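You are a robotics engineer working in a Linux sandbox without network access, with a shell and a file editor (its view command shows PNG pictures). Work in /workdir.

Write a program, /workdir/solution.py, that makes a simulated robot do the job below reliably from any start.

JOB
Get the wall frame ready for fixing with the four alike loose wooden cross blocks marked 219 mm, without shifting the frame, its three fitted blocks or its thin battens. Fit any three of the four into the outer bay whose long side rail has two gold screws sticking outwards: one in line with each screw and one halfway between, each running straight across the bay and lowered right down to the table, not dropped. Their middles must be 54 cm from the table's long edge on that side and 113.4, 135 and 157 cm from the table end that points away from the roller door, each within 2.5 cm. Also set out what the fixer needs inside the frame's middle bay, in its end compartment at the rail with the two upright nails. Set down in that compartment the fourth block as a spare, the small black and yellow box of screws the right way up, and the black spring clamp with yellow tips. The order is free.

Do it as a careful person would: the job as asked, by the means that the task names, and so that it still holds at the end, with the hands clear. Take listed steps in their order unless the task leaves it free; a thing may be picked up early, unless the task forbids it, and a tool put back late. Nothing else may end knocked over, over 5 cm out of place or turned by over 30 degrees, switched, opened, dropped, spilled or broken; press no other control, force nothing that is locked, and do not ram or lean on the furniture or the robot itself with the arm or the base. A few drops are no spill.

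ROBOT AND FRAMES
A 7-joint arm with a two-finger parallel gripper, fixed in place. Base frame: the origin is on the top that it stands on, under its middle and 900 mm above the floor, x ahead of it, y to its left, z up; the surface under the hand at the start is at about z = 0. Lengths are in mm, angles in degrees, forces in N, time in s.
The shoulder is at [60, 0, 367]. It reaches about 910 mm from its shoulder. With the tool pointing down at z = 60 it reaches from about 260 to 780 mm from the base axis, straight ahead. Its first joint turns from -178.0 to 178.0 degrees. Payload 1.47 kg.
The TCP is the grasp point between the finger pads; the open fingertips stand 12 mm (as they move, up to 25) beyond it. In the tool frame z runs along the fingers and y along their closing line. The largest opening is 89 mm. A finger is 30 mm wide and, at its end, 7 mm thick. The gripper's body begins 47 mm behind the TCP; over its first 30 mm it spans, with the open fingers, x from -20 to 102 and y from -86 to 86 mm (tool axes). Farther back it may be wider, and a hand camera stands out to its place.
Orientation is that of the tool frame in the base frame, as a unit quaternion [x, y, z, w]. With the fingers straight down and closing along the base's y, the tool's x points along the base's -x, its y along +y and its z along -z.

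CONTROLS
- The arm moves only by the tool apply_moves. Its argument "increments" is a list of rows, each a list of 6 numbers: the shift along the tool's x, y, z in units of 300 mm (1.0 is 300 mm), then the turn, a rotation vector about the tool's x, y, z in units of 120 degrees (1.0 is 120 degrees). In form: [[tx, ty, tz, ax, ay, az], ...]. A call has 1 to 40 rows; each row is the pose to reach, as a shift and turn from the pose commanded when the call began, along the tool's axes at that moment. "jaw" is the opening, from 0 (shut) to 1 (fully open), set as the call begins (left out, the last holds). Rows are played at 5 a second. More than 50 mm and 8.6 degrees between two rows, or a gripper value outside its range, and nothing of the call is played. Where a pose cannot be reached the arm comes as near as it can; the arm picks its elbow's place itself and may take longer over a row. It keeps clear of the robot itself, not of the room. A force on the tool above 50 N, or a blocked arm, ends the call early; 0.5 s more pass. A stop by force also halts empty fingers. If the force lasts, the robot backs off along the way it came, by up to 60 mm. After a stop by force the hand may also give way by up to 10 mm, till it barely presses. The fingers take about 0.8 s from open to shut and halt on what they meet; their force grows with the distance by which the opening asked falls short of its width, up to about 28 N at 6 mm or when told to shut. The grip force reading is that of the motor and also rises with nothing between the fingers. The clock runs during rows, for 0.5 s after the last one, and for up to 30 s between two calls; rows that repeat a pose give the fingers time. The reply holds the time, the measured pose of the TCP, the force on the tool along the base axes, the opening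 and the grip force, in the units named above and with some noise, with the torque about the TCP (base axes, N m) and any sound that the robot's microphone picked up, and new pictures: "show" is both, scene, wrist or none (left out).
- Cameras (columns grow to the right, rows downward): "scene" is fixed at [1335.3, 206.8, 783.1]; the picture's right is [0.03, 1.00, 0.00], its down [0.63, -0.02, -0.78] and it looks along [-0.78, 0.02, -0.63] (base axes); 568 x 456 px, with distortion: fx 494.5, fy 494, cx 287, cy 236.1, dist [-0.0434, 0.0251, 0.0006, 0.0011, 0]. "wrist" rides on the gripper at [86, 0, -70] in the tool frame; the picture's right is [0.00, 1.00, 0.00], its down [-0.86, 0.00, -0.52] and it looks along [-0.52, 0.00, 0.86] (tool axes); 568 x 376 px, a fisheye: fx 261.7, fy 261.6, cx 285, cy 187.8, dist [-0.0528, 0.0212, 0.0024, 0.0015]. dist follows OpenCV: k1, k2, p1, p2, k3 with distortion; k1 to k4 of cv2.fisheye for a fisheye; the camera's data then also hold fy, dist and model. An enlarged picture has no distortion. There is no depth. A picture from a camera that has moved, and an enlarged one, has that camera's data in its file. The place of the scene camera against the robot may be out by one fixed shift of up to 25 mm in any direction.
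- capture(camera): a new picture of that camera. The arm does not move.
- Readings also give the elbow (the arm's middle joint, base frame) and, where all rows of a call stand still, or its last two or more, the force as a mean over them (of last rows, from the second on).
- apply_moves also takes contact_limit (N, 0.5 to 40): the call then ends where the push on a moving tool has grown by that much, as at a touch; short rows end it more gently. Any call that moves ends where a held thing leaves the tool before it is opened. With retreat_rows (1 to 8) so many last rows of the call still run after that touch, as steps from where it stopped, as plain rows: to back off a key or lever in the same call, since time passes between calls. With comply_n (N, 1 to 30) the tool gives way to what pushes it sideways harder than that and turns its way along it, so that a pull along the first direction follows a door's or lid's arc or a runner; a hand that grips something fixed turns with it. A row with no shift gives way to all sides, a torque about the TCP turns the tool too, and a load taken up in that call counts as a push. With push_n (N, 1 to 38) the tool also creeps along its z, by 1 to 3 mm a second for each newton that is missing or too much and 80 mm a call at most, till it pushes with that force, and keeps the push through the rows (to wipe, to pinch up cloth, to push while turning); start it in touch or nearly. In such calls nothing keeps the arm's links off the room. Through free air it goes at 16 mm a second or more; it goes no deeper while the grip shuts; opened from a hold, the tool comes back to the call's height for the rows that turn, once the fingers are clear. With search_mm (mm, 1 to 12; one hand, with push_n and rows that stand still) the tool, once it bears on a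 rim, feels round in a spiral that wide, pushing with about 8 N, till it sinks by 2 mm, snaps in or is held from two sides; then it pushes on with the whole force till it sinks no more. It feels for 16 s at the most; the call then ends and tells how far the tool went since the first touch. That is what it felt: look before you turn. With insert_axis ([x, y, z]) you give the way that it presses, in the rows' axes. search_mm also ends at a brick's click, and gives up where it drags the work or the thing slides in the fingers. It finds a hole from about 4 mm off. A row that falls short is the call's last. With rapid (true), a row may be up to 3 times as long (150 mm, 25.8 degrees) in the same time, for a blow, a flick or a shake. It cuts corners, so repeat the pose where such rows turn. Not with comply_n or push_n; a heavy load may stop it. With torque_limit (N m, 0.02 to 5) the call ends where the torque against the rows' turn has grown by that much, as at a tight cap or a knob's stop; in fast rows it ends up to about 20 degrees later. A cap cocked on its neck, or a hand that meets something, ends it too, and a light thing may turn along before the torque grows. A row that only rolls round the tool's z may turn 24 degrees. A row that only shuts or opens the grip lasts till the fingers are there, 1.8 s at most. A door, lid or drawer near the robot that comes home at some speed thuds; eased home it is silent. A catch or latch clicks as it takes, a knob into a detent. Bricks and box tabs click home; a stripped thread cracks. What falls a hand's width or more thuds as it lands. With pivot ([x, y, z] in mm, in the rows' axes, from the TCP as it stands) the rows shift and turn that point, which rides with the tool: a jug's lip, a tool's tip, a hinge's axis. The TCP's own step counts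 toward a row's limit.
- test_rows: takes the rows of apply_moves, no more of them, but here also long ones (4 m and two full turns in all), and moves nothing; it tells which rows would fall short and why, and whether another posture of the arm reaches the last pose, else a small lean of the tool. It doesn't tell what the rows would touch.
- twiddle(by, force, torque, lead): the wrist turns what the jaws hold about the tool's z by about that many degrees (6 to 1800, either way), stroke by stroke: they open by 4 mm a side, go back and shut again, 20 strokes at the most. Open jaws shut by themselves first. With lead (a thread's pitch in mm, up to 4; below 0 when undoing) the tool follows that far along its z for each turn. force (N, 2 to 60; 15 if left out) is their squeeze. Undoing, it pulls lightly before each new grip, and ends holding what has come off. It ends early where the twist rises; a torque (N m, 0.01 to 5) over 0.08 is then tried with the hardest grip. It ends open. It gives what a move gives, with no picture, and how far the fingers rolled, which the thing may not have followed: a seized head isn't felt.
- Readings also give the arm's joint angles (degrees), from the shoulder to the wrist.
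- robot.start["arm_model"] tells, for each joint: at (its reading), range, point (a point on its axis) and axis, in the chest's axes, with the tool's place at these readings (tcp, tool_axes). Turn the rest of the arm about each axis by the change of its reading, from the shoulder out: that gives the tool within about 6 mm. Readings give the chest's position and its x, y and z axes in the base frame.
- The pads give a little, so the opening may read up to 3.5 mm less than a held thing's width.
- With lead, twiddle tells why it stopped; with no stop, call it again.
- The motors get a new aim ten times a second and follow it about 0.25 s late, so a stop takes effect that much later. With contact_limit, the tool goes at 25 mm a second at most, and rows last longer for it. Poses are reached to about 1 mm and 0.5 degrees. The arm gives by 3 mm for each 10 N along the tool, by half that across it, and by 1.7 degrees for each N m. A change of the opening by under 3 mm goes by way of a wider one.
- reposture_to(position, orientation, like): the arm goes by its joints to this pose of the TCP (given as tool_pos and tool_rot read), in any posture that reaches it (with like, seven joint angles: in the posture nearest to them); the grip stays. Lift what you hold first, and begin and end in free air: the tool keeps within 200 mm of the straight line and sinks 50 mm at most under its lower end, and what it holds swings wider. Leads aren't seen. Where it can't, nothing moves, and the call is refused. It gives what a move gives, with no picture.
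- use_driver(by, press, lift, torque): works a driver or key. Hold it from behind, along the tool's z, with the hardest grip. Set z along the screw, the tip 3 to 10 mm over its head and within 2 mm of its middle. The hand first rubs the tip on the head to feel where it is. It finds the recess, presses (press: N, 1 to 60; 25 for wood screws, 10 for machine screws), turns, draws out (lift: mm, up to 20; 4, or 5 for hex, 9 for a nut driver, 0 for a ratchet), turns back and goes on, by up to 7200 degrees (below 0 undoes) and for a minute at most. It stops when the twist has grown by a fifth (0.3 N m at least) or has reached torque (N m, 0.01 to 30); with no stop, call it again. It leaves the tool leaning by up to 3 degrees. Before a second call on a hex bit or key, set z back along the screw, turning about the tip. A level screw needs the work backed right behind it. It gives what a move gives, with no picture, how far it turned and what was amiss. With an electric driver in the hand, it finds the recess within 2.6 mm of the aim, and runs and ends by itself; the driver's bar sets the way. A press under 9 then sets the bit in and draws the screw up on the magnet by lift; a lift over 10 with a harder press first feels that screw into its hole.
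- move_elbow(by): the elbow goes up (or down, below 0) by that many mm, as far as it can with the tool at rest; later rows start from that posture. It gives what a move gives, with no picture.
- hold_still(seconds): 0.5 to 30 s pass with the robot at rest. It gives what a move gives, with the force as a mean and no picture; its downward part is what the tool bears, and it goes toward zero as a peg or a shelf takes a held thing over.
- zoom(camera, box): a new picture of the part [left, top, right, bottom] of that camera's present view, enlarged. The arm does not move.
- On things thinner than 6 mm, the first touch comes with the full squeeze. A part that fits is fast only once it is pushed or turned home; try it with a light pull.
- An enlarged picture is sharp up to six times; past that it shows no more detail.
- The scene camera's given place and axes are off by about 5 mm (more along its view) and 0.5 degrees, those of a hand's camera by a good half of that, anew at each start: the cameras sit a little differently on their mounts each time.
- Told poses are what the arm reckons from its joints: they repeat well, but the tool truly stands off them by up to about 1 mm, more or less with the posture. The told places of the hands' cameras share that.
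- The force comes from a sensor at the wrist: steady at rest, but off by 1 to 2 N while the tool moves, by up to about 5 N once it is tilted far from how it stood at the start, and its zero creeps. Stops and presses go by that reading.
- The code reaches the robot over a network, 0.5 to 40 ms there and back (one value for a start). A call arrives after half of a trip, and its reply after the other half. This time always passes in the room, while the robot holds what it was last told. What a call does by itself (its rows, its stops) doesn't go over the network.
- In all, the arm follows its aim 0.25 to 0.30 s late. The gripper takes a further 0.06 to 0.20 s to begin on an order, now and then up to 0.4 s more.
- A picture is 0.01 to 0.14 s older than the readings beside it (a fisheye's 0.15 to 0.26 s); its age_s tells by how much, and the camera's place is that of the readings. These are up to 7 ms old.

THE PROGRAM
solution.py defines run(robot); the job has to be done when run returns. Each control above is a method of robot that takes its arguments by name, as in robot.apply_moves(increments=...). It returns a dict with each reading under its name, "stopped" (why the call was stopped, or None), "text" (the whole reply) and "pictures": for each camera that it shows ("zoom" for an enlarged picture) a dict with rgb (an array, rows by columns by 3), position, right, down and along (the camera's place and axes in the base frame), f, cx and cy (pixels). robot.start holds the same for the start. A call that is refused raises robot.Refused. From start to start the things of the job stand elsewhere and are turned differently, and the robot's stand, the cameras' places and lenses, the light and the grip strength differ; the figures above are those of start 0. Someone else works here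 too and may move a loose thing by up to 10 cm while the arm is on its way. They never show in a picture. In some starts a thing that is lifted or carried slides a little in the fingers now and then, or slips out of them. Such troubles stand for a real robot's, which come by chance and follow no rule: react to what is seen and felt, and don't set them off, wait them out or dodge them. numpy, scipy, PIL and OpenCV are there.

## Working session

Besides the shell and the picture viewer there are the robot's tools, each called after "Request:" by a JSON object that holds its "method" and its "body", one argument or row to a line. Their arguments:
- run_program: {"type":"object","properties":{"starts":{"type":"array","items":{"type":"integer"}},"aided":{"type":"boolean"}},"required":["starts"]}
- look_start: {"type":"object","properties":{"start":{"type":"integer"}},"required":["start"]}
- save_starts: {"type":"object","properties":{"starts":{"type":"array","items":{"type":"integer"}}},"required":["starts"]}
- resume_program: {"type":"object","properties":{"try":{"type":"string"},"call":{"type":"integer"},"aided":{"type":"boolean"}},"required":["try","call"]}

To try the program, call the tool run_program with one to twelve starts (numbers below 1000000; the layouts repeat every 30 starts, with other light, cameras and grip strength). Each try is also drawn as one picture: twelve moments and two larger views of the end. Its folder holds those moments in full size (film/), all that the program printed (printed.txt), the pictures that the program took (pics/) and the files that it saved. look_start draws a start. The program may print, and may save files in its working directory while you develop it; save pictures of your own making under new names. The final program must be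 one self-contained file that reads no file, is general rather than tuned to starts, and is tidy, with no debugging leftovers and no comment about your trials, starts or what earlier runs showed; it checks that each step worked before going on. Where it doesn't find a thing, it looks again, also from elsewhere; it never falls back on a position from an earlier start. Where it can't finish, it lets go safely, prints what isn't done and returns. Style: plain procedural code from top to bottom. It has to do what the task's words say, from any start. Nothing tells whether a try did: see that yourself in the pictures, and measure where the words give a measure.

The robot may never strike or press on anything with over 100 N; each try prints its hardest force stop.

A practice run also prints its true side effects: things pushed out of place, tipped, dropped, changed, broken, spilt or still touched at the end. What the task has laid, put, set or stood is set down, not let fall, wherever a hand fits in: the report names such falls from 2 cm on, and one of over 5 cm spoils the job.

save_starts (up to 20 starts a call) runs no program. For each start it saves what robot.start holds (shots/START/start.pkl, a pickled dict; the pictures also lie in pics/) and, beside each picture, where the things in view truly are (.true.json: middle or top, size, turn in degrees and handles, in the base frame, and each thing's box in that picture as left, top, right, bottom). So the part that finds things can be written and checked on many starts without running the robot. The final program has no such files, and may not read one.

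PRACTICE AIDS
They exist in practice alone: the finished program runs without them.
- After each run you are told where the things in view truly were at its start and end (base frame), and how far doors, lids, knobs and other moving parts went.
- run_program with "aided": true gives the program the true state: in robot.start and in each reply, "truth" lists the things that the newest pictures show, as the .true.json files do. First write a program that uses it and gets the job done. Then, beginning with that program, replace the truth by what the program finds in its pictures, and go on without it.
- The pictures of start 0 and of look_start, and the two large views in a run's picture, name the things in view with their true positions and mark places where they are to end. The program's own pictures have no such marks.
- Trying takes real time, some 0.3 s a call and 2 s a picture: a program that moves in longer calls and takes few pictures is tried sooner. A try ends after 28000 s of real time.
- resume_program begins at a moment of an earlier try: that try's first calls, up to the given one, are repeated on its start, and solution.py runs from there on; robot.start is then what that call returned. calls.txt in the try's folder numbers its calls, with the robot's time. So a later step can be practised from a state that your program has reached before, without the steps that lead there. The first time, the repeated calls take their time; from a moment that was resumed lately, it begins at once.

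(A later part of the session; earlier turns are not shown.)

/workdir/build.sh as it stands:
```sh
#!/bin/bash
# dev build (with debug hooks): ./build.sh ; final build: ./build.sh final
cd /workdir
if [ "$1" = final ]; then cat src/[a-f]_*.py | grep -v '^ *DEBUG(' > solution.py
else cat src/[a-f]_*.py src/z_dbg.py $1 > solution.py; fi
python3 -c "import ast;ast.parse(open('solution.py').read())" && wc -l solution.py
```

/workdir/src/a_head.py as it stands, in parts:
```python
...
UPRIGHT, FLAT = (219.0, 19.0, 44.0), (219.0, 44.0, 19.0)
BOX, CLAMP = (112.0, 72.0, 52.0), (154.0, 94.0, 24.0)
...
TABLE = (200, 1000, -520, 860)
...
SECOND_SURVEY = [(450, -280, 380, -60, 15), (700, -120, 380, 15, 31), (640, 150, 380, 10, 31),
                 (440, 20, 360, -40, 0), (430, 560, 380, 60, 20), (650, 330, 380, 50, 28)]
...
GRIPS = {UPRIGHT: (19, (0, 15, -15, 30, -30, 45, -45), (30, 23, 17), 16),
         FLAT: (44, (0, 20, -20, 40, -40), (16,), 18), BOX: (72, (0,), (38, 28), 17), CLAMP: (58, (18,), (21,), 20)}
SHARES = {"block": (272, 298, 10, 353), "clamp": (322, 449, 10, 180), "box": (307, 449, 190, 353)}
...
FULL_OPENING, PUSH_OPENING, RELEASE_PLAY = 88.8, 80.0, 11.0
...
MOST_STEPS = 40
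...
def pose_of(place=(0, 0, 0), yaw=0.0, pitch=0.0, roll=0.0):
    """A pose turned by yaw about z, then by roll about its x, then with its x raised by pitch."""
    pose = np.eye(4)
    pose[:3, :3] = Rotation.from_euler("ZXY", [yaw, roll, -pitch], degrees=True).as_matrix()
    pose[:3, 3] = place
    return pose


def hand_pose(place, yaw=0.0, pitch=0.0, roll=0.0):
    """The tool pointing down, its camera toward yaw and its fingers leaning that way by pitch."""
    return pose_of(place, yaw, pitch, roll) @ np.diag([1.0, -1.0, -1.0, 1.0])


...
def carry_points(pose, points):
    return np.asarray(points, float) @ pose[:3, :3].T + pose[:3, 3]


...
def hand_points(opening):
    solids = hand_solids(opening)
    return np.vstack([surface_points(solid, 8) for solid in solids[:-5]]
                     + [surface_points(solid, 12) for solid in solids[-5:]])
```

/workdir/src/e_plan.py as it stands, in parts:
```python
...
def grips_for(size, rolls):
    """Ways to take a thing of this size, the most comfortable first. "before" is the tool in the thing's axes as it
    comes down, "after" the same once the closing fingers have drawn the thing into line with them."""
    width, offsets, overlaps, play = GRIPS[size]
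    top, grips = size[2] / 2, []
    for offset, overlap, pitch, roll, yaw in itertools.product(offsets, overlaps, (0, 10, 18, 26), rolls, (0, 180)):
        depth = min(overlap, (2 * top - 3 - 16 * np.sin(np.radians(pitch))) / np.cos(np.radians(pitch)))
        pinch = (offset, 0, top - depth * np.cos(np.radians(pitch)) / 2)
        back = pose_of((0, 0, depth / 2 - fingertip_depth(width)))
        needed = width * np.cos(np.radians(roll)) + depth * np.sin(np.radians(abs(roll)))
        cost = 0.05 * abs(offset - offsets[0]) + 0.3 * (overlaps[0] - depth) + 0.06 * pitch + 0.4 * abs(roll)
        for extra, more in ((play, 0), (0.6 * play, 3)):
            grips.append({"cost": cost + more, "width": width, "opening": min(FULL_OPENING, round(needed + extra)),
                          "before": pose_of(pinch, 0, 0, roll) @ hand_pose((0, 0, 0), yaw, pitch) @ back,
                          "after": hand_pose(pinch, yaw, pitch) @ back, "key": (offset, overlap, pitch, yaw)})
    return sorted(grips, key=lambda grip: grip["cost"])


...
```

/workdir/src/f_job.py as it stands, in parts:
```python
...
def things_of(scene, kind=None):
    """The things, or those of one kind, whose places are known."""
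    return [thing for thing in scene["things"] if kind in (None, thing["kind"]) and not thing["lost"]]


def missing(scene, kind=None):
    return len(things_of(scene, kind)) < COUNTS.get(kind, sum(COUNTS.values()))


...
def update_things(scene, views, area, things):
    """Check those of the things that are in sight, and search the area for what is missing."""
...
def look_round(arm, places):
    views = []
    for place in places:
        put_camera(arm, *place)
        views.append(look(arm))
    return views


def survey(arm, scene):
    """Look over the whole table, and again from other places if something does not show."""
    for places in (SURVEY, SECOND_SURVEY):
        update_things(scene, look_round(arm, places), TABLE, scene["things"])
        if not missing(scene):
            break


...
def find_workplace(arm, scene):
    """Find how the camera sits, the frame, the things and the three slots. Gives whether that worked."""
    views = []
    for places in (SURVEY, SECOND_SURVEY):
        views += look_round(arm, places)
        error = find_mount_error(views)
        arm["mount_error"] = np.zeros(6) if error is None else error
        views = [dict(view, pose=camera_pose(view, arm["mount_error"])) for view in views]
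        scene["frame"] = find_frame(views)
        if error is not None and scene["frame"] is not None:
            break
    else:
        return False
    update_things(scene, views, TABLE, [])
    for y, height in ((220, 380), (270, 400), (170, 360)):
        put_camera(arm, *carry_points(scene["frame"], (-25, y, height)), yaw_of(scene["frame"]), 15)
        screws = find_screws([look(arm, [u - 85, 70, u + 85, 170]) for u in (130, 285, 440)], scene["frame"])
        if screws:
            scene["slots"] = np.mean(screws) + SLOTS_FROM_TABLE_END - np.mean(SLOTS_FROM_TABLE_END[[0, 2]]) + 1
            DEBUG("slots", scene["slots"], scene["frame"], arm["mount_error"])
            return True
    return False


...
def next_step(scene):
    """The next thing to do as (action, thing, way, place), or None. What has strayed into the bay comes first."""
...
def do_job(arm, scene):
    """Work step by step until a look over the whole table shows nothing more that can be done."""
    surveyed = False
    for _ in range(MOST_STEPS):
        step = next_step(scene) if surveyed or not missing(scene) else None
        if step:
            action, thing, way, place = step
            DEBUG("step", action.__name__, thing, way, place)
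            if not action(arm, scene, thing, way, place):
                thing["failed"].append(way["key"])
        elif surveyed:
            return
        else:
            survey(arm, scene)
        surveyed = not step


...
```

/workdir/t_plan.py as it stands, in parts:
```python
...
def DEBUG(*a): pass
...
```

```bash
cd /workdir && cat > ed.py <<'EOF'
def sub(path, old, new, count=1):
    s=open(path).read()
    assert s.count(old)>=1, (path, old)
    open(path,'w').write(s.replace(old,new,count))
EOF
python3 - <<'EOF'
from ed import sub
sub('src/e_plan.py','''        for extra, more in ((play, 0), (0.6 * play, 3)):
            grips.append({"cost": cost + more, "width": width, "opening": min(FULL_OPENING, round(needed + extra)),
                          "before": pose_of(pinch, 0, 0, roll) @ hand_pose((0, 0, 0), yaw, pitch) @ back,
                          "after": hand_pose(pinch, yaw, pitch) @ back, "key": (offset, overlap, pitch, yaw)})
''','''        before = pose_of(pinch, 0, 0, roll) @ hand_pose((0, 0, 0), yaw, pitch) @ back
        for extra, more in ((play, 0), (0.6 * play, 3)):
            opening = min(FULL_OPENING, round(needed + extra))
            if min(carry_points(before, hand_points(gap))[:, 2].min() for gap in (opening, width)) > 1.5 - top:
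                grips.append({"cost": cost + more, "width": width, "opening": opening, "before": before,
                              "after": hand_pose(pinch, yaw, pitch) @ back, "key": (offset, overlap, pitch, yaw)})
''')
sub('src/a_head.py','''         FLAT: (44, (0, 20, -20, 40, -40), (16,), 18), BOX: (72, (0,), (38, 28), 17), CLAMP: (58, (18,), (21,), 20)}''',
'''         FLAT: (44, (0, 20, -20, 40, -40), (16, 11), 18),
         BOX: (72, (0,), (38, 28), 17),
         CLAMP: (58, (18,), (21, 15), 20)}''')
sub('src/f_job.py','''    surveyed = False
    for _ in range(MOST_STEPS):
        step = next_step(scene) if surveyed or not missing(scene) else None
        if step:
            action, thing, way, place = step
            DEBUG("step", action.__name__, thing, way, place)
            if not action(arm, scene, thing, way, place):
                thing["failed"].append(way["key"])
        elif surveyed:
            return
        else:
            survey(arm, scene)
        surveyed = not step
''','''    surveyed = False
    for _ in range(MOST_STEPS):
        step, known = next_step(scene), len(things_of(scene))
        if step:
            action, thing, way, place = step
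            DEBUG("step", action.__name__, thing, way, place)
            if not action(arm, scene, thing, way, place):
                thing["failed"].append(way["key"])
        elif surveyed:
            return
        surveyed = not step or len(things_of(scene)) < known
        if surveyed:
            survey(arm, scene)
''')
sub('src/f_job.py','''    update_things(scene, views, TABLE, [])
''','''    update_things(scene, views, TABLE, [])
    if missing(scene):
        update_things(scene, look_round(arm, SECOND_SURVEY), TABLE, [])
''')
EOF
./build.sh; python3 - <<'EOF'
exec(open('/workdir/solution.py').read())
import time
for size in GRIPS:
    t=time.time(); g=grips_for(size,(0,-10,10,-18,18,-25,25,-32,32)); print(size,len(g),'%.1fs'%(time.time()-t),[ (x['key'],x['opening']) for x in g[:3]], sorted(set(x['key'][1:3] for x in g if np.allclose(x['before'],x['after']))))
EOF
for s in 6 9 10 27; do python3 t_plan.py $s | grep -E "roll|left"; done
```

```text
1239 solution.py
(219.0, 19.0, 44.0) 2800 0.5s [((0, 30, 0, 0), 35), ((0, 30, 0, 180), 35), ((0, 30, 10, 0), 35)] [(17, 0), (17, 10), (17, 18), (17, 26), (23, 0), (23, 10), (23, 18), (23, 26), (30, 0), (30, 10), (30, 18), (30, 26)]
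(219.0, 44.0, 19.0) 200 0.2s [((0, 16, 0, 0), 62), ((0, 16, 0, 180), 62), ((20, 16, 0, 0), 62)] [(11, 0), (11, 10), (11, 18), (11, 26), (16, 0), (16, 10), (16, 18), (16, 26)]
(112.0, 72.0, 52.0) 176 0.1s [((0, 38, 0, 0), 88.8), ((0, 38, 0, 180), 88.8), ((0, 38, 10, 0), 88.8)] [(28, 0), (28, 10), (28, 18), (28, 26), (38, 0), (38, 10), (38, 18), (38, 26)]
(154.0, 94.0, 24.0) 40 0.1s [((18, 21, 0, 0), 78), ((18, 21, 0, 180), 78), ((18, 21, 10, 0), 78)] [(15, 0), (15, 10), (15, 18), (15, 26), (21, 0), (21, 10), (21, 18), (21, 26)]
  bring block (709.0 80.0 22.0|0.0) -> [285. 160.  90.] (0, 17, 0, 0) roll clr 2.9 15.0 reach 68 107 3.4s
  left []
  bring block (745.0 96.0 22.0|0.0) -> [285. 160.  90.] (0, 17, 10, 0) roll clr 15.0 15.0 reach 75 104 1.7s
  left []
  bring block (686.0 144.0 22.0|0.0) -> [110. 380.  33.] (0, 23, 10, 0) roll clr 12.9 15.0 reach 125 46 3.0s
  left []
  bring block (630.0 161.0 22.0|0.0) -> [285. 140.  90.] (0, 23, 0, 0) roll clr 12.1 13.6 reach 141 65 1.6s
  left []
```

```bash
cd /workdir && ./build.sh && grep -c "_PLANS" solution.py; mkdir -p keep/src_015 && cp src/* keep/src_015/; ls runs | tail -3
```

```text
1239 solution.py
0
014_start7
014_start8
014_start9
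```

Request:
{"method": "run_program", "body": {
  "starts": [59,60,91,122,153,184,215,246,277,308]
}}

```text
start 59: the program ran to its end; ended at 416 s after 248 calls; force stops 0; side effects: none; picture: runs/015_start59/film.png
truly, at the start (base frame, mm): 219 mm wooden cross block middle [707.0, 57.0, 22.0], turned 0.0 degrees; far pencil-marked block position top [426.0, 670.0, 0.0], turned 0.0 degrees; 219 mm wooden cross block middle [619.0, -9.0, 22.0], turned 0.0 degrees; middle pencil-marked block position top [426.0, 450.0, 0.0], turned 0.0 degrees; 219 mm wooden cross block middle [625.0, -177.0, 22.0], turned 0.0 degrees; near pencil-marked block position top [426.0, 230.0, 0.0], turned 0.0 degrees; 219 mm wooden cross block middle [706.0, -241.0, 22.0], turned -14.0 degrees; middle frame bay top [665.0, 360.0, 0.0], turned 0.0 degrees; box of short wood screws middle [420.0, -260.0, 26.0], turned 0.0 degrees; spring clamp middle [383.0, -21.0, 12.0], turned 4.0 degrees; sanding block middle [215.0, -320.0, 15.0], turned 85.0 degrees; glue bottle cap middle [220.0, -520.0, 164.0], turned -80.0 degrees; wood screw middle [254.0, -32.0, 7.0], turned -70.0 degrees; glue bottle middle [220.0, -520.0, 84.0], turned -80.0 degrees; paint brush middle [665.0, -515.0, 7.0], turned 35.0 degrees; wood screw middle [218.0, -32.0, 7.0], turned -56.0 degrees
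truly, at the end (base frame, mm): 219 mm wooden cross block middle [426.0, 668.0, 22.0], turned 0.0 degrees; far pencil-marked block position top [426.0, 670.0, 0.0], turned 0.0 degrees; 219 mm wooden cross block middle [427.0, 449.0, 22.0], turned 0.0 degrees; middle pencil-marked block position top [426.0, 450.0, 0.0], turned 0.0 degrees; 219 mm wooden cross block middle [427.0, 233.0, 22.0], turned 0.0 degrees; near pencil-marked block position top [426.0, 230.0, 0.0], turned 0.0 degrees; 219 mm wooden cross block middle [601.0, 340.0, 22.0], turned 90.0 degrees; middle frame bay top [665.0, 360.0, 0.0], turned 0.0 degrees; box of short wood screws middle [681.0, 420.0, 26.0], turned -1.0 degrees; spring clamp middle [669.0, 280.0, 12.0], turned 91.0 degrees; far started screw middle [282.0, 670.0, 26.0], slid to 4.0 (shut 0.0, open 47.0); right case latch middle [135.0, 326.0, 79.0], turned to 0.0 degrees (shut 0.0, open 80.0); 217 mm wooden cross block middle [665.0, 552.0, 22.0], turned 0.0 degrees; tool case lid middle [37.0, 448.0, 111.0], turned to -0.0 degrees (shut 0.0, open 115.0); thin wooden batten middle [426.0, 783.0, 6.0], turned 11.0 degrees; near started screw middle [282.0, 230.0, 26.0], slid to 4.0 (shut 0.0, open 47.0)
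truly, parts that move: left proud nail slides from 0 (shut) to 22 (open) mm: 0 at the start, 0 to 0 on the way, 0 at the end; right proud nail slides from 0 (shut) to 22 (open) mm: 0 at the start, 0 to 0 on the way, 0 at the end; right case latch turns from 0 (shut) to 80 (open) degrees: 0 at the start, 0 to 0 on the way, 0 at the end; tool case lid turns from 0 (shut) to 115 (open) degrees: -0 at the start, -0 to -0 on the way, -0 at the end; far started screw slides from 0 (shut) to 47 (open) mm: 4 at the start, 4 to 4 on the way, 4 at the end; left case latch turns from 0 (shut) to 80 (open) degrees: 0 at the start, 0 to 0 on the way, 0 at the end; near started screw slides from 0 (shut) to 47 (open) mm: 4 at the start, 4 to 4 on the way, 4 at the end; clamp pad slides from 0 (shut) to 60 (open) mm: 0 at the start, 0 to 0 on the way, 0 at the end
The job is done.

start 60: the program ran to its end; ended at 419 s after 250 calls; force stops 0; side effects: none; picture: runs/015_start60/film.png
truly, at the start (base frame, mm): 219 mm wooden cross block middle [697.0, 136.0, 22.0], turned 0.0 degrees; far pencil-marked block position top [426.0, 720.0, 0.0], turned 0.0 degrees; 219 mm wooden cross block middle [605.0, -2.0, 22.0], turned 0.0 degrees; middle pencil-marked block position top [426.0, 500.0, 0.0], turned 0.0 degrees; 219 mm wooden cross block middle [478.0, -124.0, 22.0], turned 0.0 degrees; near pencil-marked block position top [426.0, 280.0, 0.0], turned 0.0 degrees; 219 mm wooden cross block middle [620.0, -188.0, 22.0], turned -17.0 degrees; middle frame bay top [665.0, 410.0, 0.0], turned 0.0 degrees; box of short wood screws middle [420.0, -210.0, 26.0], turned 0.0 degrees; spring clamp middle [401.0, 43.0, 12.0], turned 165.0 degrees; misplaced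 screw middle [410.0, 235.0, 64.0], turned 90.0 degrees; wood screw middle [254.0, 18.0, 7.0], turned -70.0 degrees; wood screw middle [254.0, 67.0, 7.0], turned 101.0 degrees; wood screw middle [218.0, 39.0, 7.0], turned 135.0 degrees; wood screw middle [218.0, 18.0, 7.0], turned -56.0 degrees; screw tray middle [215.0, 40.0, 11.0], turned 0.0 degrees
truly, at the end (base frame, mm): 219 mm wooden cross block middle [426.0, 718.0, 22.0], turned 0.0 degrees; far pencil-marked block position top [426.0, 720.0, 0.0], turned 0.0 degrees; 219 mm wooden cross block middle [427.0, 499.0, 22.0], turned 0.0 degrees; middle pencil-marked block position top [426.0, 500.0, 0.0], turned 0.0 degrees; 219 mm wooden cross block middle [427.0, 283.0, 22.0], turned 0.0 degrees; near pencil-marked block position top [426.0, 280.0, 0.0], turned 0.0 degrees; 219 mm wooden cross block middle [602.0, 371.0, 22.0], turned 90.0 degrees; middle frame bay top [665.0, 410.0, 0.0], turned 0.0 degrees; box of short wood screws middle [679.0, 469.0, 26.0], turned 15.0 degrees; spring clamp middle [714.0, 333.0, 12.0], turned -90.0 degrees; far started screw middle [282.0, 720.0, 26.0], slid to 4.0 (shut 0.0, open 47.0); right case latch middle [135.0, 376.0, 79.0], turned to 0.0 degrees (shut 0.0, open 80.0); misplaced screw middle [410.0, 234.0, 64.0], turned 90.0 degrees; near started screw middle [282.0, 280.0, 26.0], slid to 4.0 (shut 0.0, open 47.0); tool case lid middle [37.0, 498.0, 111.0], turned to -0.0 degrees (shut 0.0, open 115.0); 217 mm wooden cross block middle [665.0, 602.0, 22.0], turned 0.0 degrees
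truly, parts that move: left proud nail slides from 0 (shut) to 22 (open) mm: 0 at the start, 0 to 0 on the way, 0 at the end; right proud nail slides from 0 (shut) to 22 (open) mm: 0 at the start, 0 to 0 on the way, 0 at the end; right case latch turns from 0 (shut) to 80 (open) degrees: 0 at the start, 0 to 0 on the way, 0 at the end; tool case lid turns from 0 (shut) to 115 (open) degrees: -0 at the start, -0 to -0 on the way, -0 at the end; far started screw slides from 0 (shut) to 47 (open) mm: 4 at the start, 4 to 4 on the way, 4 at the end; tool case handle turns from 0 (shut) to 95 (open) degrees: -0 at the start, -0 to -0 on the way, -0 at the end; left case latch turns from 0 (shut) to 80 (open) degrees: 0 at the start, 0 to 0 on the way, 0 at the end; near started screw slides from 0 (shut) to 47 (open) mm: 4 at the start, 4 to 4 on the way, 4 at the end
The job is done.

start 91: the program ran to its end; ended at 418 s after 249 calls; force stops 0; side effects: none; picture: runs/015_start91/film.png
truly, at the start (base frame, mm): 219 mm wooden cross block middle [721.0, 100.0, 22.0], turned 0.0 degrees; far pencil-marked block position top [426.0, 670.0, 0.0], turned 0.0 degrees; 219 mm wooden cross block middle [553.0, -45.0, 22.0], turned 0.0 degrees; middle pencil-marked block position top [426.0, 450.0, 0.0], turned 0.0 degrees; 219 mm wooden cross block middle [639.0, -79.0, 22.0], turned 0.0 degrees; near pencil-marked block position top [426.0, 230.0, 0.0], turned 0.0 degrees; 219 mm wooden cross block middle [682.0, -187.0, 22.0], turned 144.0 degrees; middle frame bay top [665.0, 360.0, 0.0], turned 0.0 degrees; box of short wood screws middle [396.0, -258.0, 26.0], turned -50.0 degrees; spring clamp middle [375.0, -56.0, 12.0], turned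 -66.0 degrees; wood screw middle [254.0, -32.0, 7.0], turned -70.0 degrees; wood screw middle [254.0, 17.0, 7.0], turned 101.0 degrees; wood screw middle [218.0, -32.0, 7.0], turned -56.0 degrees; wood screw middle [218.0, -11.0, 7.0], turned 135.0 degrees; screw tray middle [215.0, -10.0, 11.0], turned 0.0 degrees; wood screw middle [204.0, -41.0, 7.0], turned 114.0 degrees
truly, at the end (base frame, mm): 219 mm wooden cross block middle [427.0, 667.0, 22.0], turned 180.0 degrees; far pencil-marked block position top [426.0, 670.0, 0.0], turned 0.0 degrees; 219 mm wooden cross block middle [427.0, 449.0, 22.0], turned 0.0 degrees; middle pencil-marked block position top [426.0, 450.0, 0.0], turned 0.0 degrees; 219 mm wooden cross block middle [427.0, 234.0, 22.0], turned 0.0 degrees; near pencil-marked block position top [426.0, 230.0, 0.0], turned 0.0 degrees; 219 mm wooden cross block middle [603.0, 338.0, 22.0], turned 90.0 degrees; middle frame bay top [665.0, 360.0, 0.0], turned 0.0 degrees; box of short wood screws middle [682.0, 419.0, 26.0], turned 0.0 degrees; spring clamp middle [715.0, 283.0, 12.0], turned -89.0 degrees; far started screw middle [282.0, 670.0, 26.0], slid to 4.0 (shut 0.0, open 47.0); right case latch middle [135.0, 326.0, 79.0], turned to 0.0 degrees (shut 0.0, open 80.0); 217 mm wooden cross block middle [665.0, 552.0, 22.0], turned 0.0 degrees; tool case lid middle [37.0, 448.0, 111.0], turned to -0.0 degrees (shut 0.0, open 115.0); thin wooden batten middle [426.0, 783.0, 6.0], turned 11.0 degrees; near started screw middle [282.0, 230.0, 26.0], slid to 4.0 (shut 0.0, open 47.0)
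truly, parts that move: left proud nail slides from 0 (shut) to 22 (open) mm: 0 at the start, 0 to 0 on the way, 0 at the end; right proud nail slides from 0 (shut) to 22 (open) mm: 0 at the start, 0 to 0 on the way, 0 at the end; right case latch turns from 0 (shut) to 80 (open) degrees: 0 at the start, 0 to 0 on the way, 0 at the end; far started screw slides from 0 (shut) to 47 (open) mm: 4 at the start, 4 to 4 on the way, 4 at the end; tool case lid turns from 0 (shut) to 115 (open) degrees: -0 at the start, -0 to -0 on the way, -0 at the end; left case latch turns from 0 (shut) to 80 (open) degrees: 0 at the start, 0 to 0 on the way, 0 at the end; near started screw slides from 0 (shut) to 47 (open) mm: 4 at the start, 4 to 4 on the way, 4 at the end; clamp pad slides from 0 (shut) to 60 (open) mm: 0 at the start, 0 to 0 on the way, 0 at the end
The job is done.

start 122: the program ran to its end; ended at 422 s after 248 calls; force stops 0; side effects: none; picture: runs/015_start122/film.png
truly, at the start (base frame, mm): 219 mm wooden cross block middle [633.0, 109.0, 22.0], turned 0.0 degrees; far pencil-marked block position top [426.0, 720.0, 0.0], turned 0.0 degrees; 219 mm wooden cross block middle [599.0, 54.0, 22.0], turned 0.0 degrees; middle pencil-marked block position top [426.0, 500.0, 0.0], turned 0.0 degrees; 219 mm wooden cross block middle [695.0, -18.0, 22.0], turned 0.0 degrees; near pencil-marked block position top [426.0, 280.0, 0.0], turned 0.0 degrees; 219 mm wooden cross block middle [621.0, -98.0, 22.0], turned 21.0 degrees; middle frame bay top [665.0, 410.0, 0.0], turned 0.0 degrees; box of short wood screws middle [438.0, -209.0, 26.0], turned 87.0 degrees; spring clamp middle [344.0, 20.0, 12.0], turned 80.0 degrees; misplaced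 screw middle [410.0, 235.0, 64.0], turned 90.0 degrees; wood screw middle [254.0, 67.0, 7.0], turned 101.0 degrees; wood screw middle [254.0, 18.0, 7.0], turned -70.0 degrees; wood screw middle [218.0, 39.0, 7.0], turned 135.0 degrees; wood screw middle [216.0, 73.0, 7.0], turned -56.0 degrees; wood screw middle [218.0, 18.0, 7.0], turned -56.0 degrees
truly, at the end (base frame, mm): 219 mm wooden cross block middle [426.0, 718.0, 22.0], turned 0.0 degrees; far pencil-marked block position top [426.0, 720.0, 0.0], turned 0.0 degrees; 219 mm wooden cross block middle [427.0, 500.0, 22.0], turned 0.0 degrees; middle pencil-marked block position top [426.0, 500.0, 0.0], turned 0.0 degrees; 219 mm wooden cross block middle [427.0, 284.0, 22.0], turned 0.0 degrees; near pencil-marked block position top [426.0, 280.0, 0.0], turned 0.0 degrees; 219 mm wooden cross block middle [602.0, 371.0, 22.0], turned 90.0 degrees; middle frame bay top [665.0, 410.0, 0.0], turned 0.0 degrees; box of short wood screws middle [682.0, 471.0, 26.0], turned -165.0 degrees; spring clamp middle [671.0, 330.0, 12.0], turned 91.0 degrees; far started screw middle [282.0, 720.0, 26.0], slid to 4.0 (shut 0.0, open 47.0); right case latch middle [135.0, 376.0, 79.0], turned to 0.0 degrees (shut 0.0, open 80.0); misplaced screw middle [410.0, 234.0, 64.0], turned 90.0 degrees; near started screw middle [282.0, 280.0, 26.0], slid to 4.0 (shut 0.0, open 47.0); tool case lid middle [37.0, 498.0, 111.0], turned to -0.0 degrees (shut 0.0, open 115.0); 217 mm wooden cross block middle [665.0, 602.0, 22.0], turned 0.0 degrees
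truly, parts that move: left proud nail slides from 0 (shut) to 22 (open) mm: 0 at the start, 0 to 0 on the way, -0 at the end; right proud nail slides from 0 (shut) to 22 (open) mm: 0 at the start, 0 to 0 on the way, 0 at the end; right case latch turns from 0 (shut) to 80 (open) degrees: 0 at the start, 0 to 0 on the way, 0 at the end; far started screw slides from 0 (shut) to 47 (open) mm: 4 at the start, 4 to 4 on the way, 4 at the end; tool case lid turns from 0 (shut) to 115 (open) degrees: -0 at the start, -0 to -0 on the way, -0 at the end; left case latch turns from 0 (shut) to 80 (open) degrees: 0 at the start, 0 to 0 on the way, 0 at the end; near started screw slides from 0 (shut) to 47 (open) mm: 4 at the start, 4 to 4 on the way, 4 at the end; clamp pad slides from 0 (shut) to 60 (open) mm: 0 at the start, 0 to 0 on the way, 0 at the end
The job is done.

start 153: the program ran to its end; ended at 394 s after 245 calls; force stops 0; side effects: none; picture: runs/015_start153/film.png
truly, at the start (base frame, mm): 219 mm wooden cross block middle [679.0, 37.0, 22.0], turned 0.0 degrees; far pencil-marked block position top [426.0, 620.0, 0.0], turned 0.0 degrees; 219 mm wooden cross block middle [539.0, -74.0, 22.0], turned 0.0 degrees; middle pencil-marked block position top [426.0, 400.0, 0.0], turned 0.0 degrees; 219 mm wooden cross block middle [596.0, -175.0, 22.0], turned 0.0 degrees; near pencil-marked block position top [426.0, 180.0, 0.0], turned 0.0 degrees; 219 mm wooden cross block middle [571.0, -228.0, 22.0], turned 170.0 degrees; middle frame bay top [665.0, 310.0, 0.0], turned 0.0 degrees; box of short wood screws middle [420.0, -310.0, 26.0], turned 0.0 degrees; spring clamp middle [357.0, -119.0, 12.0], turned 79.0 degrees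; misplaced screw middle [410.0, 135.0, 64.0], turned 90.0 degrees; near started screw middle [282.0, 180.0, 26.0], slid to 4.0 (shut 0.0, open 47.0); right case latch middle [135.0, 276.0, 79.0], turned to 0.0 degrees (shut 0.0, open 80.0)
truly, at the end (base frame, mm): 219 mm wooden cross block middle [427.0, 618.0, 22.0], turned 0.0 degrees; far pencil-marked block position top [426.0, 620.0, 0.0], turned 0.0 degrees; 219 mm wooden cross block middle [427.0, 397.0, 22.0], turned 0.0 degrees; middle pencil-marked block position top [426.0, 400.0, 0.0], turned 0.0 degrees; 219 mm wooden cross block middle [427.0, 183.0, 22.0], turned -180.0 degrees; near pencil-marked block position top [426.0, 180.0, 0.0], turned 0.0 degrees; 219 mm wooden cross block middle [602.0, 287.0, 22.0], turned 90.0 degrees; middle frame bay top [665.0, 310.0, 0.0], turned 0.0 degrees; box of short wood screws middle [680.0, 367.0, 26.0], turned 0.0 degrees; spring clamp middle [714.0, 232.0, 12.0], turned -91.0 degrees; thin wooden batten middle [426.0, 733.0, 6.0], turned 11.0 degrees; thin wooden batten middle [426.0, 757.0, 6.0], turned 12.0 degrees; 217 mm wooden cross block middle [665.0, 502.0, 22.0], turned 0.0 degrees; right case latch middle [135.0, 276.0, 79.0], turned to 0.0 degrees (shut 0.0, open 80.0); tool case lid middle [37.0, 398.0, 111.0], turned to -0.0 degrees (shut 0.0, open 115.0); thin wooden batten middle [665.0, 591.0, 6.0], turned -10.0 degrees
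truly, parts that move: near started screw slides from 0 (shut) to 47 (open) mm: 4 at the start, 4 to 4 on the way, 4 at the end; right case latch turns from 0 (shut) to 80 (open) degrees: 0 at the start, 0 to 0 on the way, 0 at the end; right proud nail slides from 0 (shut) to 22 (open) mm: 0 at the start, 0 to 0 on the way, 0 at the end; left proud nail slides from 0 (shut) to 22 (open) mm: 0 at the start, 0 to 0 on the way, -0 at the end; tool case lid turns from 0 (shut) to 115 (open) degrees: -0 at the start, -0 to -0 on the way, -0 at the end; tool case handle turns from 0 (shut) to 95 (open) degrees: -0 at the start, -0 to -0 on the way, -0 at the end; left case latch turns from 0 (shut) to 80 (open) degrees: 0 at the start, 0 to 0 on the way, 0 at the end; far started screw slides from 0 (shut) to 47 (open) mm: 4 at the start, 4 to 4 on the way, 4 at the end
The job is done.

start 184: the program ran to its end; ended at 427 s after 258 calls; force stops 0; side effects: none; picture: runs/015_start184/film.png
truly, at the start (base frame, mm): 219 mm wooden cross block middle [744.0, 44.0, 22.0], turned 0.0 degrees; far pencil-marked block position top [426.0, 670.0, 0.0], turned 0.0 degrees; 219 mm wooden cross block middle [610.0, -26.0, 22.0], turned 0.0 degrees; middle pencil-marked block position top [426.0, 450.0, 0.0], turned 0.0 degrees; 219 mm wooden cross block middle [469.0, -147.0, 22.0], turned 0.0 degrees; near pencil-marked block position top [426.0, 230.0, 0.0], turned 0.0 degrees; 219 mm wooden cross block middle [669.0, -168.0, 22.0], turned 62.0 degrees; middle frame bay top [665.0, 360.0, 0.0], turned 0.0 degrees; box of short wood screws middle [405.0, -249.0, 26.0], turned 131.0 degrees; spring clamp middle [387.0, -20.0, 12.0], turned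 -33.0 degrees; wood screw middle [254.0, -32.0, 7.0], turned -70.0 degrees; left proud nail middle [546.0, 170.0, 105.0], slid to 0.0 (shut 0.0, open 22.0); wood screw middle [254.0, 17.0, 7.0], turned 101.0 degrees; wood screw middle [218.0, -32.0, 7.0], turned -56.0 degrees; wood screw middle [218.0, -11.0, 7.0], turned 135.0 degrees; wood screw middle [204.0, -41.0, 7.0], turned 114.0 degrees
truly, at the end (base frame, mm): 219 mm wooden cross block middle [426.0, 669.0, 22.0], turned 0.0 degrees; far pencil-marked block position top [426.0, 670.0, 0.0], turned 0.0 degrees; 219 mm wooden cross block middle [427.0, 450.0, 22.0], turned 0.0 degrees; middle pencil-marked block position top [426.0, 450.0, 0.0], turned 0.0 degrees; 219 mm wooden cross block middle [427.0, 234.0, 22.0], turned 0.0 degrees; near pencil-marked block position top [426.0, 230.0, 0.0], turned 0.0 degrees; 219 mm wooden cross block middle [601.0, 341.0, 22.0], turned 90.0 degrees; middle frame bay top [665.0, 360.0, 0.0], turned 0.0 degrees; box of short wood screws middle [684.0, 421.0, 26.0], turned -180.0 degrees; spring clamp middle [714.0, 281.0, 12.0], turned -90.0 degrees; far started screw middle [282.0, 670.0, 26.0], slid to 4.0 (shut 0.0, open 47.0); right case latch middle [135.0, 326.0, 79.0], turned to 0.0 degrees (shut 0.0, open 80.0); 217 mm wooden cross block middle [665.0, 552.0, 22.0], turned 0.0 degrees; tool case lid middle [37.0, 448.0, 111.0], turned to -0.0 degrees (shut 0.0, open 115.0); thin wooden batten middle [426.0, 783.0, 6.0], turned 11.0 degrees; misplaced screw middle [410.0, 184.0, 64.0], turned 90.0 degrees
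truly, parts that move: left proud nail slides from 0 (shut) to 22 (open) mm: 0 at the start, 0 to 0 on the way, -0 at the end; right proud nail slides from 0 (shut) to 22 (open) mm: 0 at the start, 0 to 0 on the way, 0 at the end; right case latch turns from 0 (shut) to 80 (open) degrees: 0 at the start, 0 to 0 on the way, 0 at the end; tool case lid turns from 0 (shut) to 115 (open) degrees: -0 at the start, -0 to -0 on the way, -0 at the end; far started screw slides from 0 (shut) to 47 (open) mm: 4 at the start, 4 to 4 on the way, 4 at the end; left case latch turns from 0 (shut) to 80 (open) degrees: 0 at the start, 0 to 0 on the way, 0 at the end; near started screw slides from 0 (shut) to 47 (open) mm: 4 at the start, 4 to 4 on the way, 4 at the end; clamp pad slides from 0 (shut) to 60 (open) mm: 0 at the start, 0 to 0 on the way, 0 at the end
The job is done.

start 215: the program ran to its end; ended at 396 s after 239 calls; force stops 0; side effects: none; picture: runs/015_start215/film.png
truly, at the start (base frame, mm): 219 mm wooden cross block middle [686.0, 17.0, 22.0], turned 0.0 degrees; far pencil-marked block position top [426.0, 620.0, 0.0], turned 0.0 degrees; 219 mm wooden cross block middle [587.0, -48.0, 22.0], turned 0.0 degrees; middle pencil-marked block position top [426.0, 400.0, 0.0], turned 0.0 degrees; 219 mm wooden cross block middle [741.0, -158.0, 22.0], turned 0.0 degrees; near pencil-marked block position top [426.0, 180.0, 0.0], turned 0.0 degrees; 219 mm wooden cross block middle [606.0, -236.0, 22.0], turned -174.0 degrees; middle frame bay top [665.0, 310.0, 0.0], turned 0.0 degrees; box of short wood screws middle [420.0, -310.0, 26.0], turned 0.0 degrees; spring clamp middle [384.0, -121.0, 12.0], turned 21.0 degrees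; misplaced screw middle [410.0, 135.0, 64.0], turned 90.0 degrees; near started screw middle [282.0, 180.0, 26.0], slid to 4.0 (shut 0.0, open 47.0); right case latch middle [135.0, 276.0, 79.0], turned to 0.0 degrees (shut 0.0, open 80.0); 217 mm wooden cross block middle [665.0, 502.0, 22.0], turned 0.0 degrees; far started screw middle [282.0, 620.0, 26.0], slid to 4.0 (shut 0.0, open 47.0); tool case lid middle [37.0, 398.0, 111.0], turned to -0.0 degrees (shut 0.0, open 115.0)
truly, at the end (base frame, mm): 219 mm wooden cross block middle [427.0, 618.0, 22.0], turned 0.0 degrees; far pencil-marked block position top [426.0, 620.0, 0.0], turned 0.0 degrees; 219 mm wooden cross block middle [427.0, 398.0, 22.0], turned 0.0 degrees; middle pencil-marked block position top [426.0, 400.0, 0.0], turned 0.0 degrees; 219 mm wooden cross block middle [427.0, 183.0, 22.0], turned -180.0 degrees; near pencil-marked block position top [426.0, 180.0, 0.0], turned 0.0 degrees; 219 mm wooden cross block middle [600.0, 292.0, 22.0], turned 90.0 degrees; middle frame bay top [665.0, 310.0, 0.0], turned 0.0 degrees; box of short wood screws middle [680.0, 369.0, 26.0], turned 0.0 degrees; spring clamp middle [669.0, 230.0, 12.0], turned 90.0 degrees; thin wooden batten middle [426.0, 733.0, 6.0], turned 11.0 degrees; thin wooden batten middle [426.0, 757.0, 6.0], turned 12.0 degrees; 217 mm wooden cross block middle [665.0, 502.0, 22.0], turned 0.0 degrees; right case latch middle [135.0, 276.0, 79.0], turned to 0.0 degrees (shut 0.0, open 80.0); tool case lid middle [37.0, 398.0, 111.0], turned to -0.0 degrees (shut 0.0, open 115.0); thin wooden batten middle [665.0, 591.0, 6.0], turned -10.0 degrees
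truly, parts that move: near started screw slides from 0 (shut) to 47 (open) mm: 4 at the start, 4 to 4 on the way, 4 at the end; right case latch turns from 0 (shut) to 80 (open) degrees: 0 at the start, 0 to 0 on the way, 0 at the end; far started screw slides from 0 (shut) to 47 (open) mm: 4 at the start, 4 to 4 on the way, 4 at the end; tool case lid turns from 0 (shut) to 115 (open) degrees: -0 at the start, -0 to -0 on the way, -0 at the end; right proud nail slides from 0 (shut) to 22 (open) mm: 0 at the start, 0 to 0 on the way, -0 at the end; left proud nail slides from 0 (shut) to 22 (open) mm: 0 at the start, 0 to 0 on the way, -0 at the end; clamp pad slides from 0 (shut) to 60 (open) mm: 0 at the start, 0 to 0 on the way, 0 at the end
The job is done.

start 246: the program ran to its end; ended at 392 s after 240 calls; force stops 0; side effects: none; picture: runs/015_start246/film.png
truly, at the start (base frame, mm): 219 mm wooden cross block middle [709.0, 80.0, 22.0], turned 0.0 degrees; far pencil-marked block position top [426.0, 620.0, 0.0], turned 0.0 degrees; 219 mm wooden cross block middle [629.0, -109.0, 22.0], turned 0.0 degrees; middle pencil-marked block position top [426.0, 400.0, 0.0], turned 0.0 degrees; 219 mm wooden cross block middle [620.0, -180.0, 22.0], turned 0.0 degrees; near pencil-marked block position top [426.0, 180.0, 0.0], turned 0.0 degrees; 219 mm wooden cross block middle [661.0, -285.0, 22.0], turned -42.0 degrees; middle frame bay top [665.0, 310.0, 0.0], turned 0.0 degrees; box of short wood screws middle [420.0, -310.0, 26.0], turned 0.0 degrees; spring clamp middle [395.0, -162.0, 12.0], turned -70.0 degrees; misplaced screw middle [410.0, 135.0, 64.0], turned 90.0 degrees; near started screw middle [282.0, 180.0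, 26.0], slid to 4.0 (shut 0.0, open 47.0); right case latch middle [135.0, 276.0, 79.0], turned to 0.0 degrees (shut 0.0, open 80.0); 217 mm wooden cross block middle [665.0, 502.0, 22.0], turned 0.0 degrees; far started screw middle [282.0, 620.0, 26.0], slid to 4.0 (shut 0.0, open 47.0)
truly, at the end (base frame, mm): 219 mm wooden cross block middle [426.0, 619.0, 22.0], turned 0.0 degrees; far pencil-marked block position top [426.0, 620.0, 0.0], turned 0.0 degrees; 219 mm wooden cross block middle [427.0, 399.0, 22.0], turned 0.0 degrees; middle pencil-marked block position top [426.0, 400.0, 0.0], turned 0.0 degrees; 219 mm wooden cross block middle [426.0, 183.0, 22.0], turned 0.0 degrees; near pencil-marked block position top [426.0, 180.0, 0.0], turned 0.0 degrees; 219 mm wooden cross block middle [602.0, 289.0, 22.0], turned 90.0 degrees; middle frame bay top [665.0, 310.0, 0.0], turned 0.0 degrees; box of short wood screws middle [681.0, 370.0, 26.0], turned 0.0 degrees; spring clamp middle [670.0, 229.0, 12.0], turned 90.0 degrees; thin wooden batten middle [426.0, 733.0, 6.0], turned 11.0 degrees; thin wooden batten middle [425.0, 757.0, 6.0], turned 12.0 degrees; 217 mm wooden cross block middle [665.0, 502.0, 22.0], turned 0.0 degrees; right case latch middle [135.0, 276.0, 79.0], turned to 0.0 degrees (shut 0.0, open 80.0); tool case lid middle [37.0, 398.0, 111.0], turned to -0.0 degrees (shut 0.0, open 115.0); thin wooden batten middle [665.0, 591.0, 6.0], turned -10.0 degrees
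truly, parts that move: near started screw slides from 0 (shut) to 47 (open) mm: 4 at the start, 4 to 4 on the way, 4 at the end; right case latch turns from 0 (shut) to 80 (open) degrees: 0 at the start, 0 to 0 on the way, 0 at the end; far started screw slides from 0 (shut) to 47 (open) mm: 4 at the start, 4 to 4 on the way, 4 at the end; left proud nail slides from 0 (shut) to 22 (open) mm: 0 at the start, 0 to 0 on the way, -0 at the end; right proud nail slides from 0 (shut) to 22 (open) mm: 0 at the start, 0 to 0 on the way, 0 at the end; tool case lid turns from 0 (shut) to 115 (open) degrees: -0 at the start, -0 to -0 on the way, -0 at the end; tool case handle turns from 0 (shut) to 95 (open) degrees: -0 at the start, -0 to -0 on the way, -0 at the end; left case latch turns from 0 (shut) to 80 (open) degrees: 0 at the start, 0 to 0 on the way, 0 at the end
The job is done.

start 277: the program ran to its end; ended at 422 s after 248 calls; force stops 0; side effects: none; picture: runs/015_start277/film.png
truly, at the start (base frame, mm): 219 mm wooden cross block middle [757.0, 79.0, 22.0], turned 0.0 degrees; far pencil-marked block position top [426.0, 670.0, 0.0], turned 0.0 degrees; 219 mm wooden cross block middle [605.0, -55.0, 22.0], turned 0.0 degrees; middle pencil-marked block position top [426.0, 450.0, 0.0], turned 0.0 degrees; 219 mm wooden cross block middle [697.0, -91.0, 22.0], turned 0.0 degrees; near pencil-marked block position top [426.0, 230.0, 0.0], turned 0.0 degrees; 219 mm wooden cross block middle [633.0, -240.0, 22.0], turned -25.0 degrees; middle frame bay top [665.0, 360.0, 0.0], turned 0.0 degrees; box of short wood screws middle [420.0, -260.0, 26.0], turned 0.0 degrees; spring clamp middle [380.0, -45.0, 12.0], turned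 -152.0 degrees; left proud nail middle [546.0, 170.0, 105.0], slid to 0.0 (shut 0.0, open 22.0); misplaced screw middle [410.0, 185.0, 64.0], turned 90.0 degrees; wood screw middle [254.0, 17.0, 7.0], turned 101.0 degrees; wood screw middle [254.0, -32.0, 7.0], turned -70.0 degrees; wood screw middle [218.0, -11.0, 7.0], turned 135.0 degrees; wood screw middle [218.0, -32.0, 7.0], turned -56.0 degrees
truly, at the end (base frame, mm): 219 mm wooden cross block middle [426.0, 668.0, 22.0], turned 0.0 degrees; far pencil-marked block position top [426.0, 670.0, 0.0], turned 0.0 degrees; 219 mm wooden cross block middle [427.0, 449.0, 22.0], turned 0.0 degrees; middle pencil-marked block position top [426.0, 450.0, 0.0], turned 0.0 degrees; 219 mm wooden cross block middle [426.0, 233.0, 22.0], turned 0.0 degrees; near pencil-marked block position top [426.0, 230.0, 0.0], turned 0.0 degrees; 219 mm wooden cross block middle [601.0, 340.0, 22.0], turned 90.0 degrees; middle frame bay top [665.0, 360.0, 0.0], turned 0.0 degrees; box of short wood screws middle [680.0, 419.0, 26.0], turned 0.0 degrees; spring clamp middle [714.0, 282.0, 12.0], turned -89.0 degrees; far started screw middle [282.0, 670.0, 26.0], slid to 4.0 (shut 0.0, open 47.0); right case latch middle [135.0, 326.0, 79.0], turned to 0.0 degrees (shut 0.0, open 80.0); 217 mm wooden cross block middle [665.0, 552.0, 22.0], turned 0.0 degrees; tool case lid middle [37.0, 448.0, 111.0], turned to -0.0 degrees (shut 0.0, open 115.0); thin wooden batten middle [426.0, 783.0, 6.0], turned 11.0 degrees; near started screw middle [282.0, 230.0, 26.0], slid to 4.0 (shut 0.0, open 47.0)
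truly, parts that move: left proud nail slides from 0 (shut) to 22 (open) mm: 0 at the start, 0 to 0 on the way, -0 at the end; right proud nail slides from 0 (shut) to 22 (open) mm: 0 at the start, 0 to 0 on the way, -0 at the end; far started screw slides from 0 (shut) to 47 (open) mm: 4 at the start, 4 to 4 on the way, 4 at the end; right case latch turns from 0 (shut) to 80 (open) degrees: 0 at the start, 0 to 0 on the way, 0 at the end; tool case lid turns from 0 (shut) to 115 (open) degrees: -0 at the start, -0 to -0 on the way, -0 at the end; tool case handle turns from 0 (shut) to 95 (open) degrees: -0 at the start, -0 to -0 on the way, -0 at the end; left case latch turns from 0 (shut) to 80 (open) degrees: 0 at the start, 0 to 0 on the way, 0 at the end; near started screw slides from 0 (shut) to 47 (open) mm: 4 at the start, 4 to 4 on the way, 4 at the end
The job is done.

start 308: the program ran to its end; ended at 412 s after 252 calls; force stops 0; side effects: none; picture: runs/015_start308/film.png
truly, at the start (base frame, mm): 219 mm wooden cross block middle [618.0, 78.0, 22.0], turned 0.0 degrees; far pencil-marked block position top [426.0, 670.0, 0.0], turned 0.0 degrees; 219 mm wooden cross block middle [594.0, 8.0, 22.0], turned 0.0 degrees; middle pencil-marked block position top [426.0, 450.0, 0.0], turned 0.0 degrees; 219 mm wooden cross block middle [709.0, -81.0, 22.0], turned 0.0 degrees; near pencil-marked block position top [426.0, 230.0, 0.0], turned 0.0 degrees; 219 mm wooden cross block middle [631.0, -202.0, 22.0], turned -9.0 degrees; middle frame bay top [665.0, 360.0, 0.0], turned 0.0 degrees; box of short wood screws middle [434.0, -243.0, 26.0], turned -170.0 degrees; spring clamp middle [378.0, -49.0, 12.0], turned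 90.0 degrees; right case latch middle [135.0, 326.0, 79.0], turned to 0.0 degrees (shut 0.0, open 80.0); near started screw middle [282.0, 230.0, 26.0], slid to 4.0 (shut 0.0, open 47.0); tool case lid middle [37.0, 448.0, 111.0], turned to -0.0 degrees (shut 0.0, open 115.0); misplaced screw middle [410.0, 185.0, 64.0], turned 90.0 degrees; tool case handle middle [20.0, 336.0, 23.0], turned to -0.0 degrees (shut 0.0, open 95.0); tool case middle [36.0, 440.0, 36.0], turned -9.0 degrees
truly, at the end (base frame, mm): 219 mm wooden cross block middle [426.0, 667.0, 22.0], turned 0.0 degrees; far pencil-marked block position top [426.0, 670.0, 0.0], turned 0.0 degrees; 219 mm wooden cross block middle [427.0, 449.0, 22.0], turned 0.0 degrees; middle pencil-marked block position top [426.0, 450.0, 0.0], turned 0.0 degrees; 219 mm wooden cross block middle [426.0, 232.0, 22.0], turned 0.0 degrees; near pencil-marked block position top [426.0, 230.0, 0.0], turned 0.0 degrees; 219 mm wooden cross block middle [602.0, 337.0, 22.0], turned 90.0 degrees; middle frame bay top [665.0, 360.0, 0.0], turned 0.0 degrees; box of short wood screws middle [683.0, 418.0, 26.0], turned 180.0 degrees; spring clamp middle [715.0, 281.0, 12.0], turned -90.0 degrees; far started screw middle [282.0, 670.0, 26.0], slid to 4.0 (shut 0.0, open 47.0); right case latch middle [135.0, 326.0, 79.0], turned to 0.0 degrees (shut 0.0, open 80.0); tool case lid middle [37.0, 448.0, 111.0], turned to -0.0 degrees (shut 0.0, open 115.0); 217 mm wooden cross block middle [665.0, 552.0, 22.0], turned 0.0 degrees; thin wooden batten middle [426.0, 783.0, 6.0], turned 11.0 degrees; near started screw middle [282.0, 230.0, 26.0], slid to 4.0 (shut 0.0, open 47.0)
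truly, parts that move: right case latch turns from 0 (shut) to 80 (open) degrees: 0 at the start, 0 to 0 on the way, 0 at the end; near started screw slides from 0 (shut) to 47 (open) mm: 4 at the start, 4 to 4 on the way, 4 at the end; tool case lid turns from 0 (shut) to 115 (open) degrees: -0 at the start, -0 to -0 on the way, -0 at the end; tool case handle turns from 0 (shut) to 95 (open) degrees: -0 at the start, -0 to -0 on the way, -0 at the end; left proud nail slides from 0 (shut) to 22 (open) mm: 0 at the start, 0 to 0 on the way, -0 at the end; right proud nail slides from 0 (shut) to 22 (open) mm: 0 at the start, 0 to 0 on the way, 0 at the end; far started screw slides from 0 (shut) to 47 (open) mm: 4 at the start, 4 to 4 on the way, 4 at the end; left case latch turns from 0 (shut) to 80 (open) degrees: 0 at the start, 0 to 0 on the way, 0 at the end
The job is done.
```

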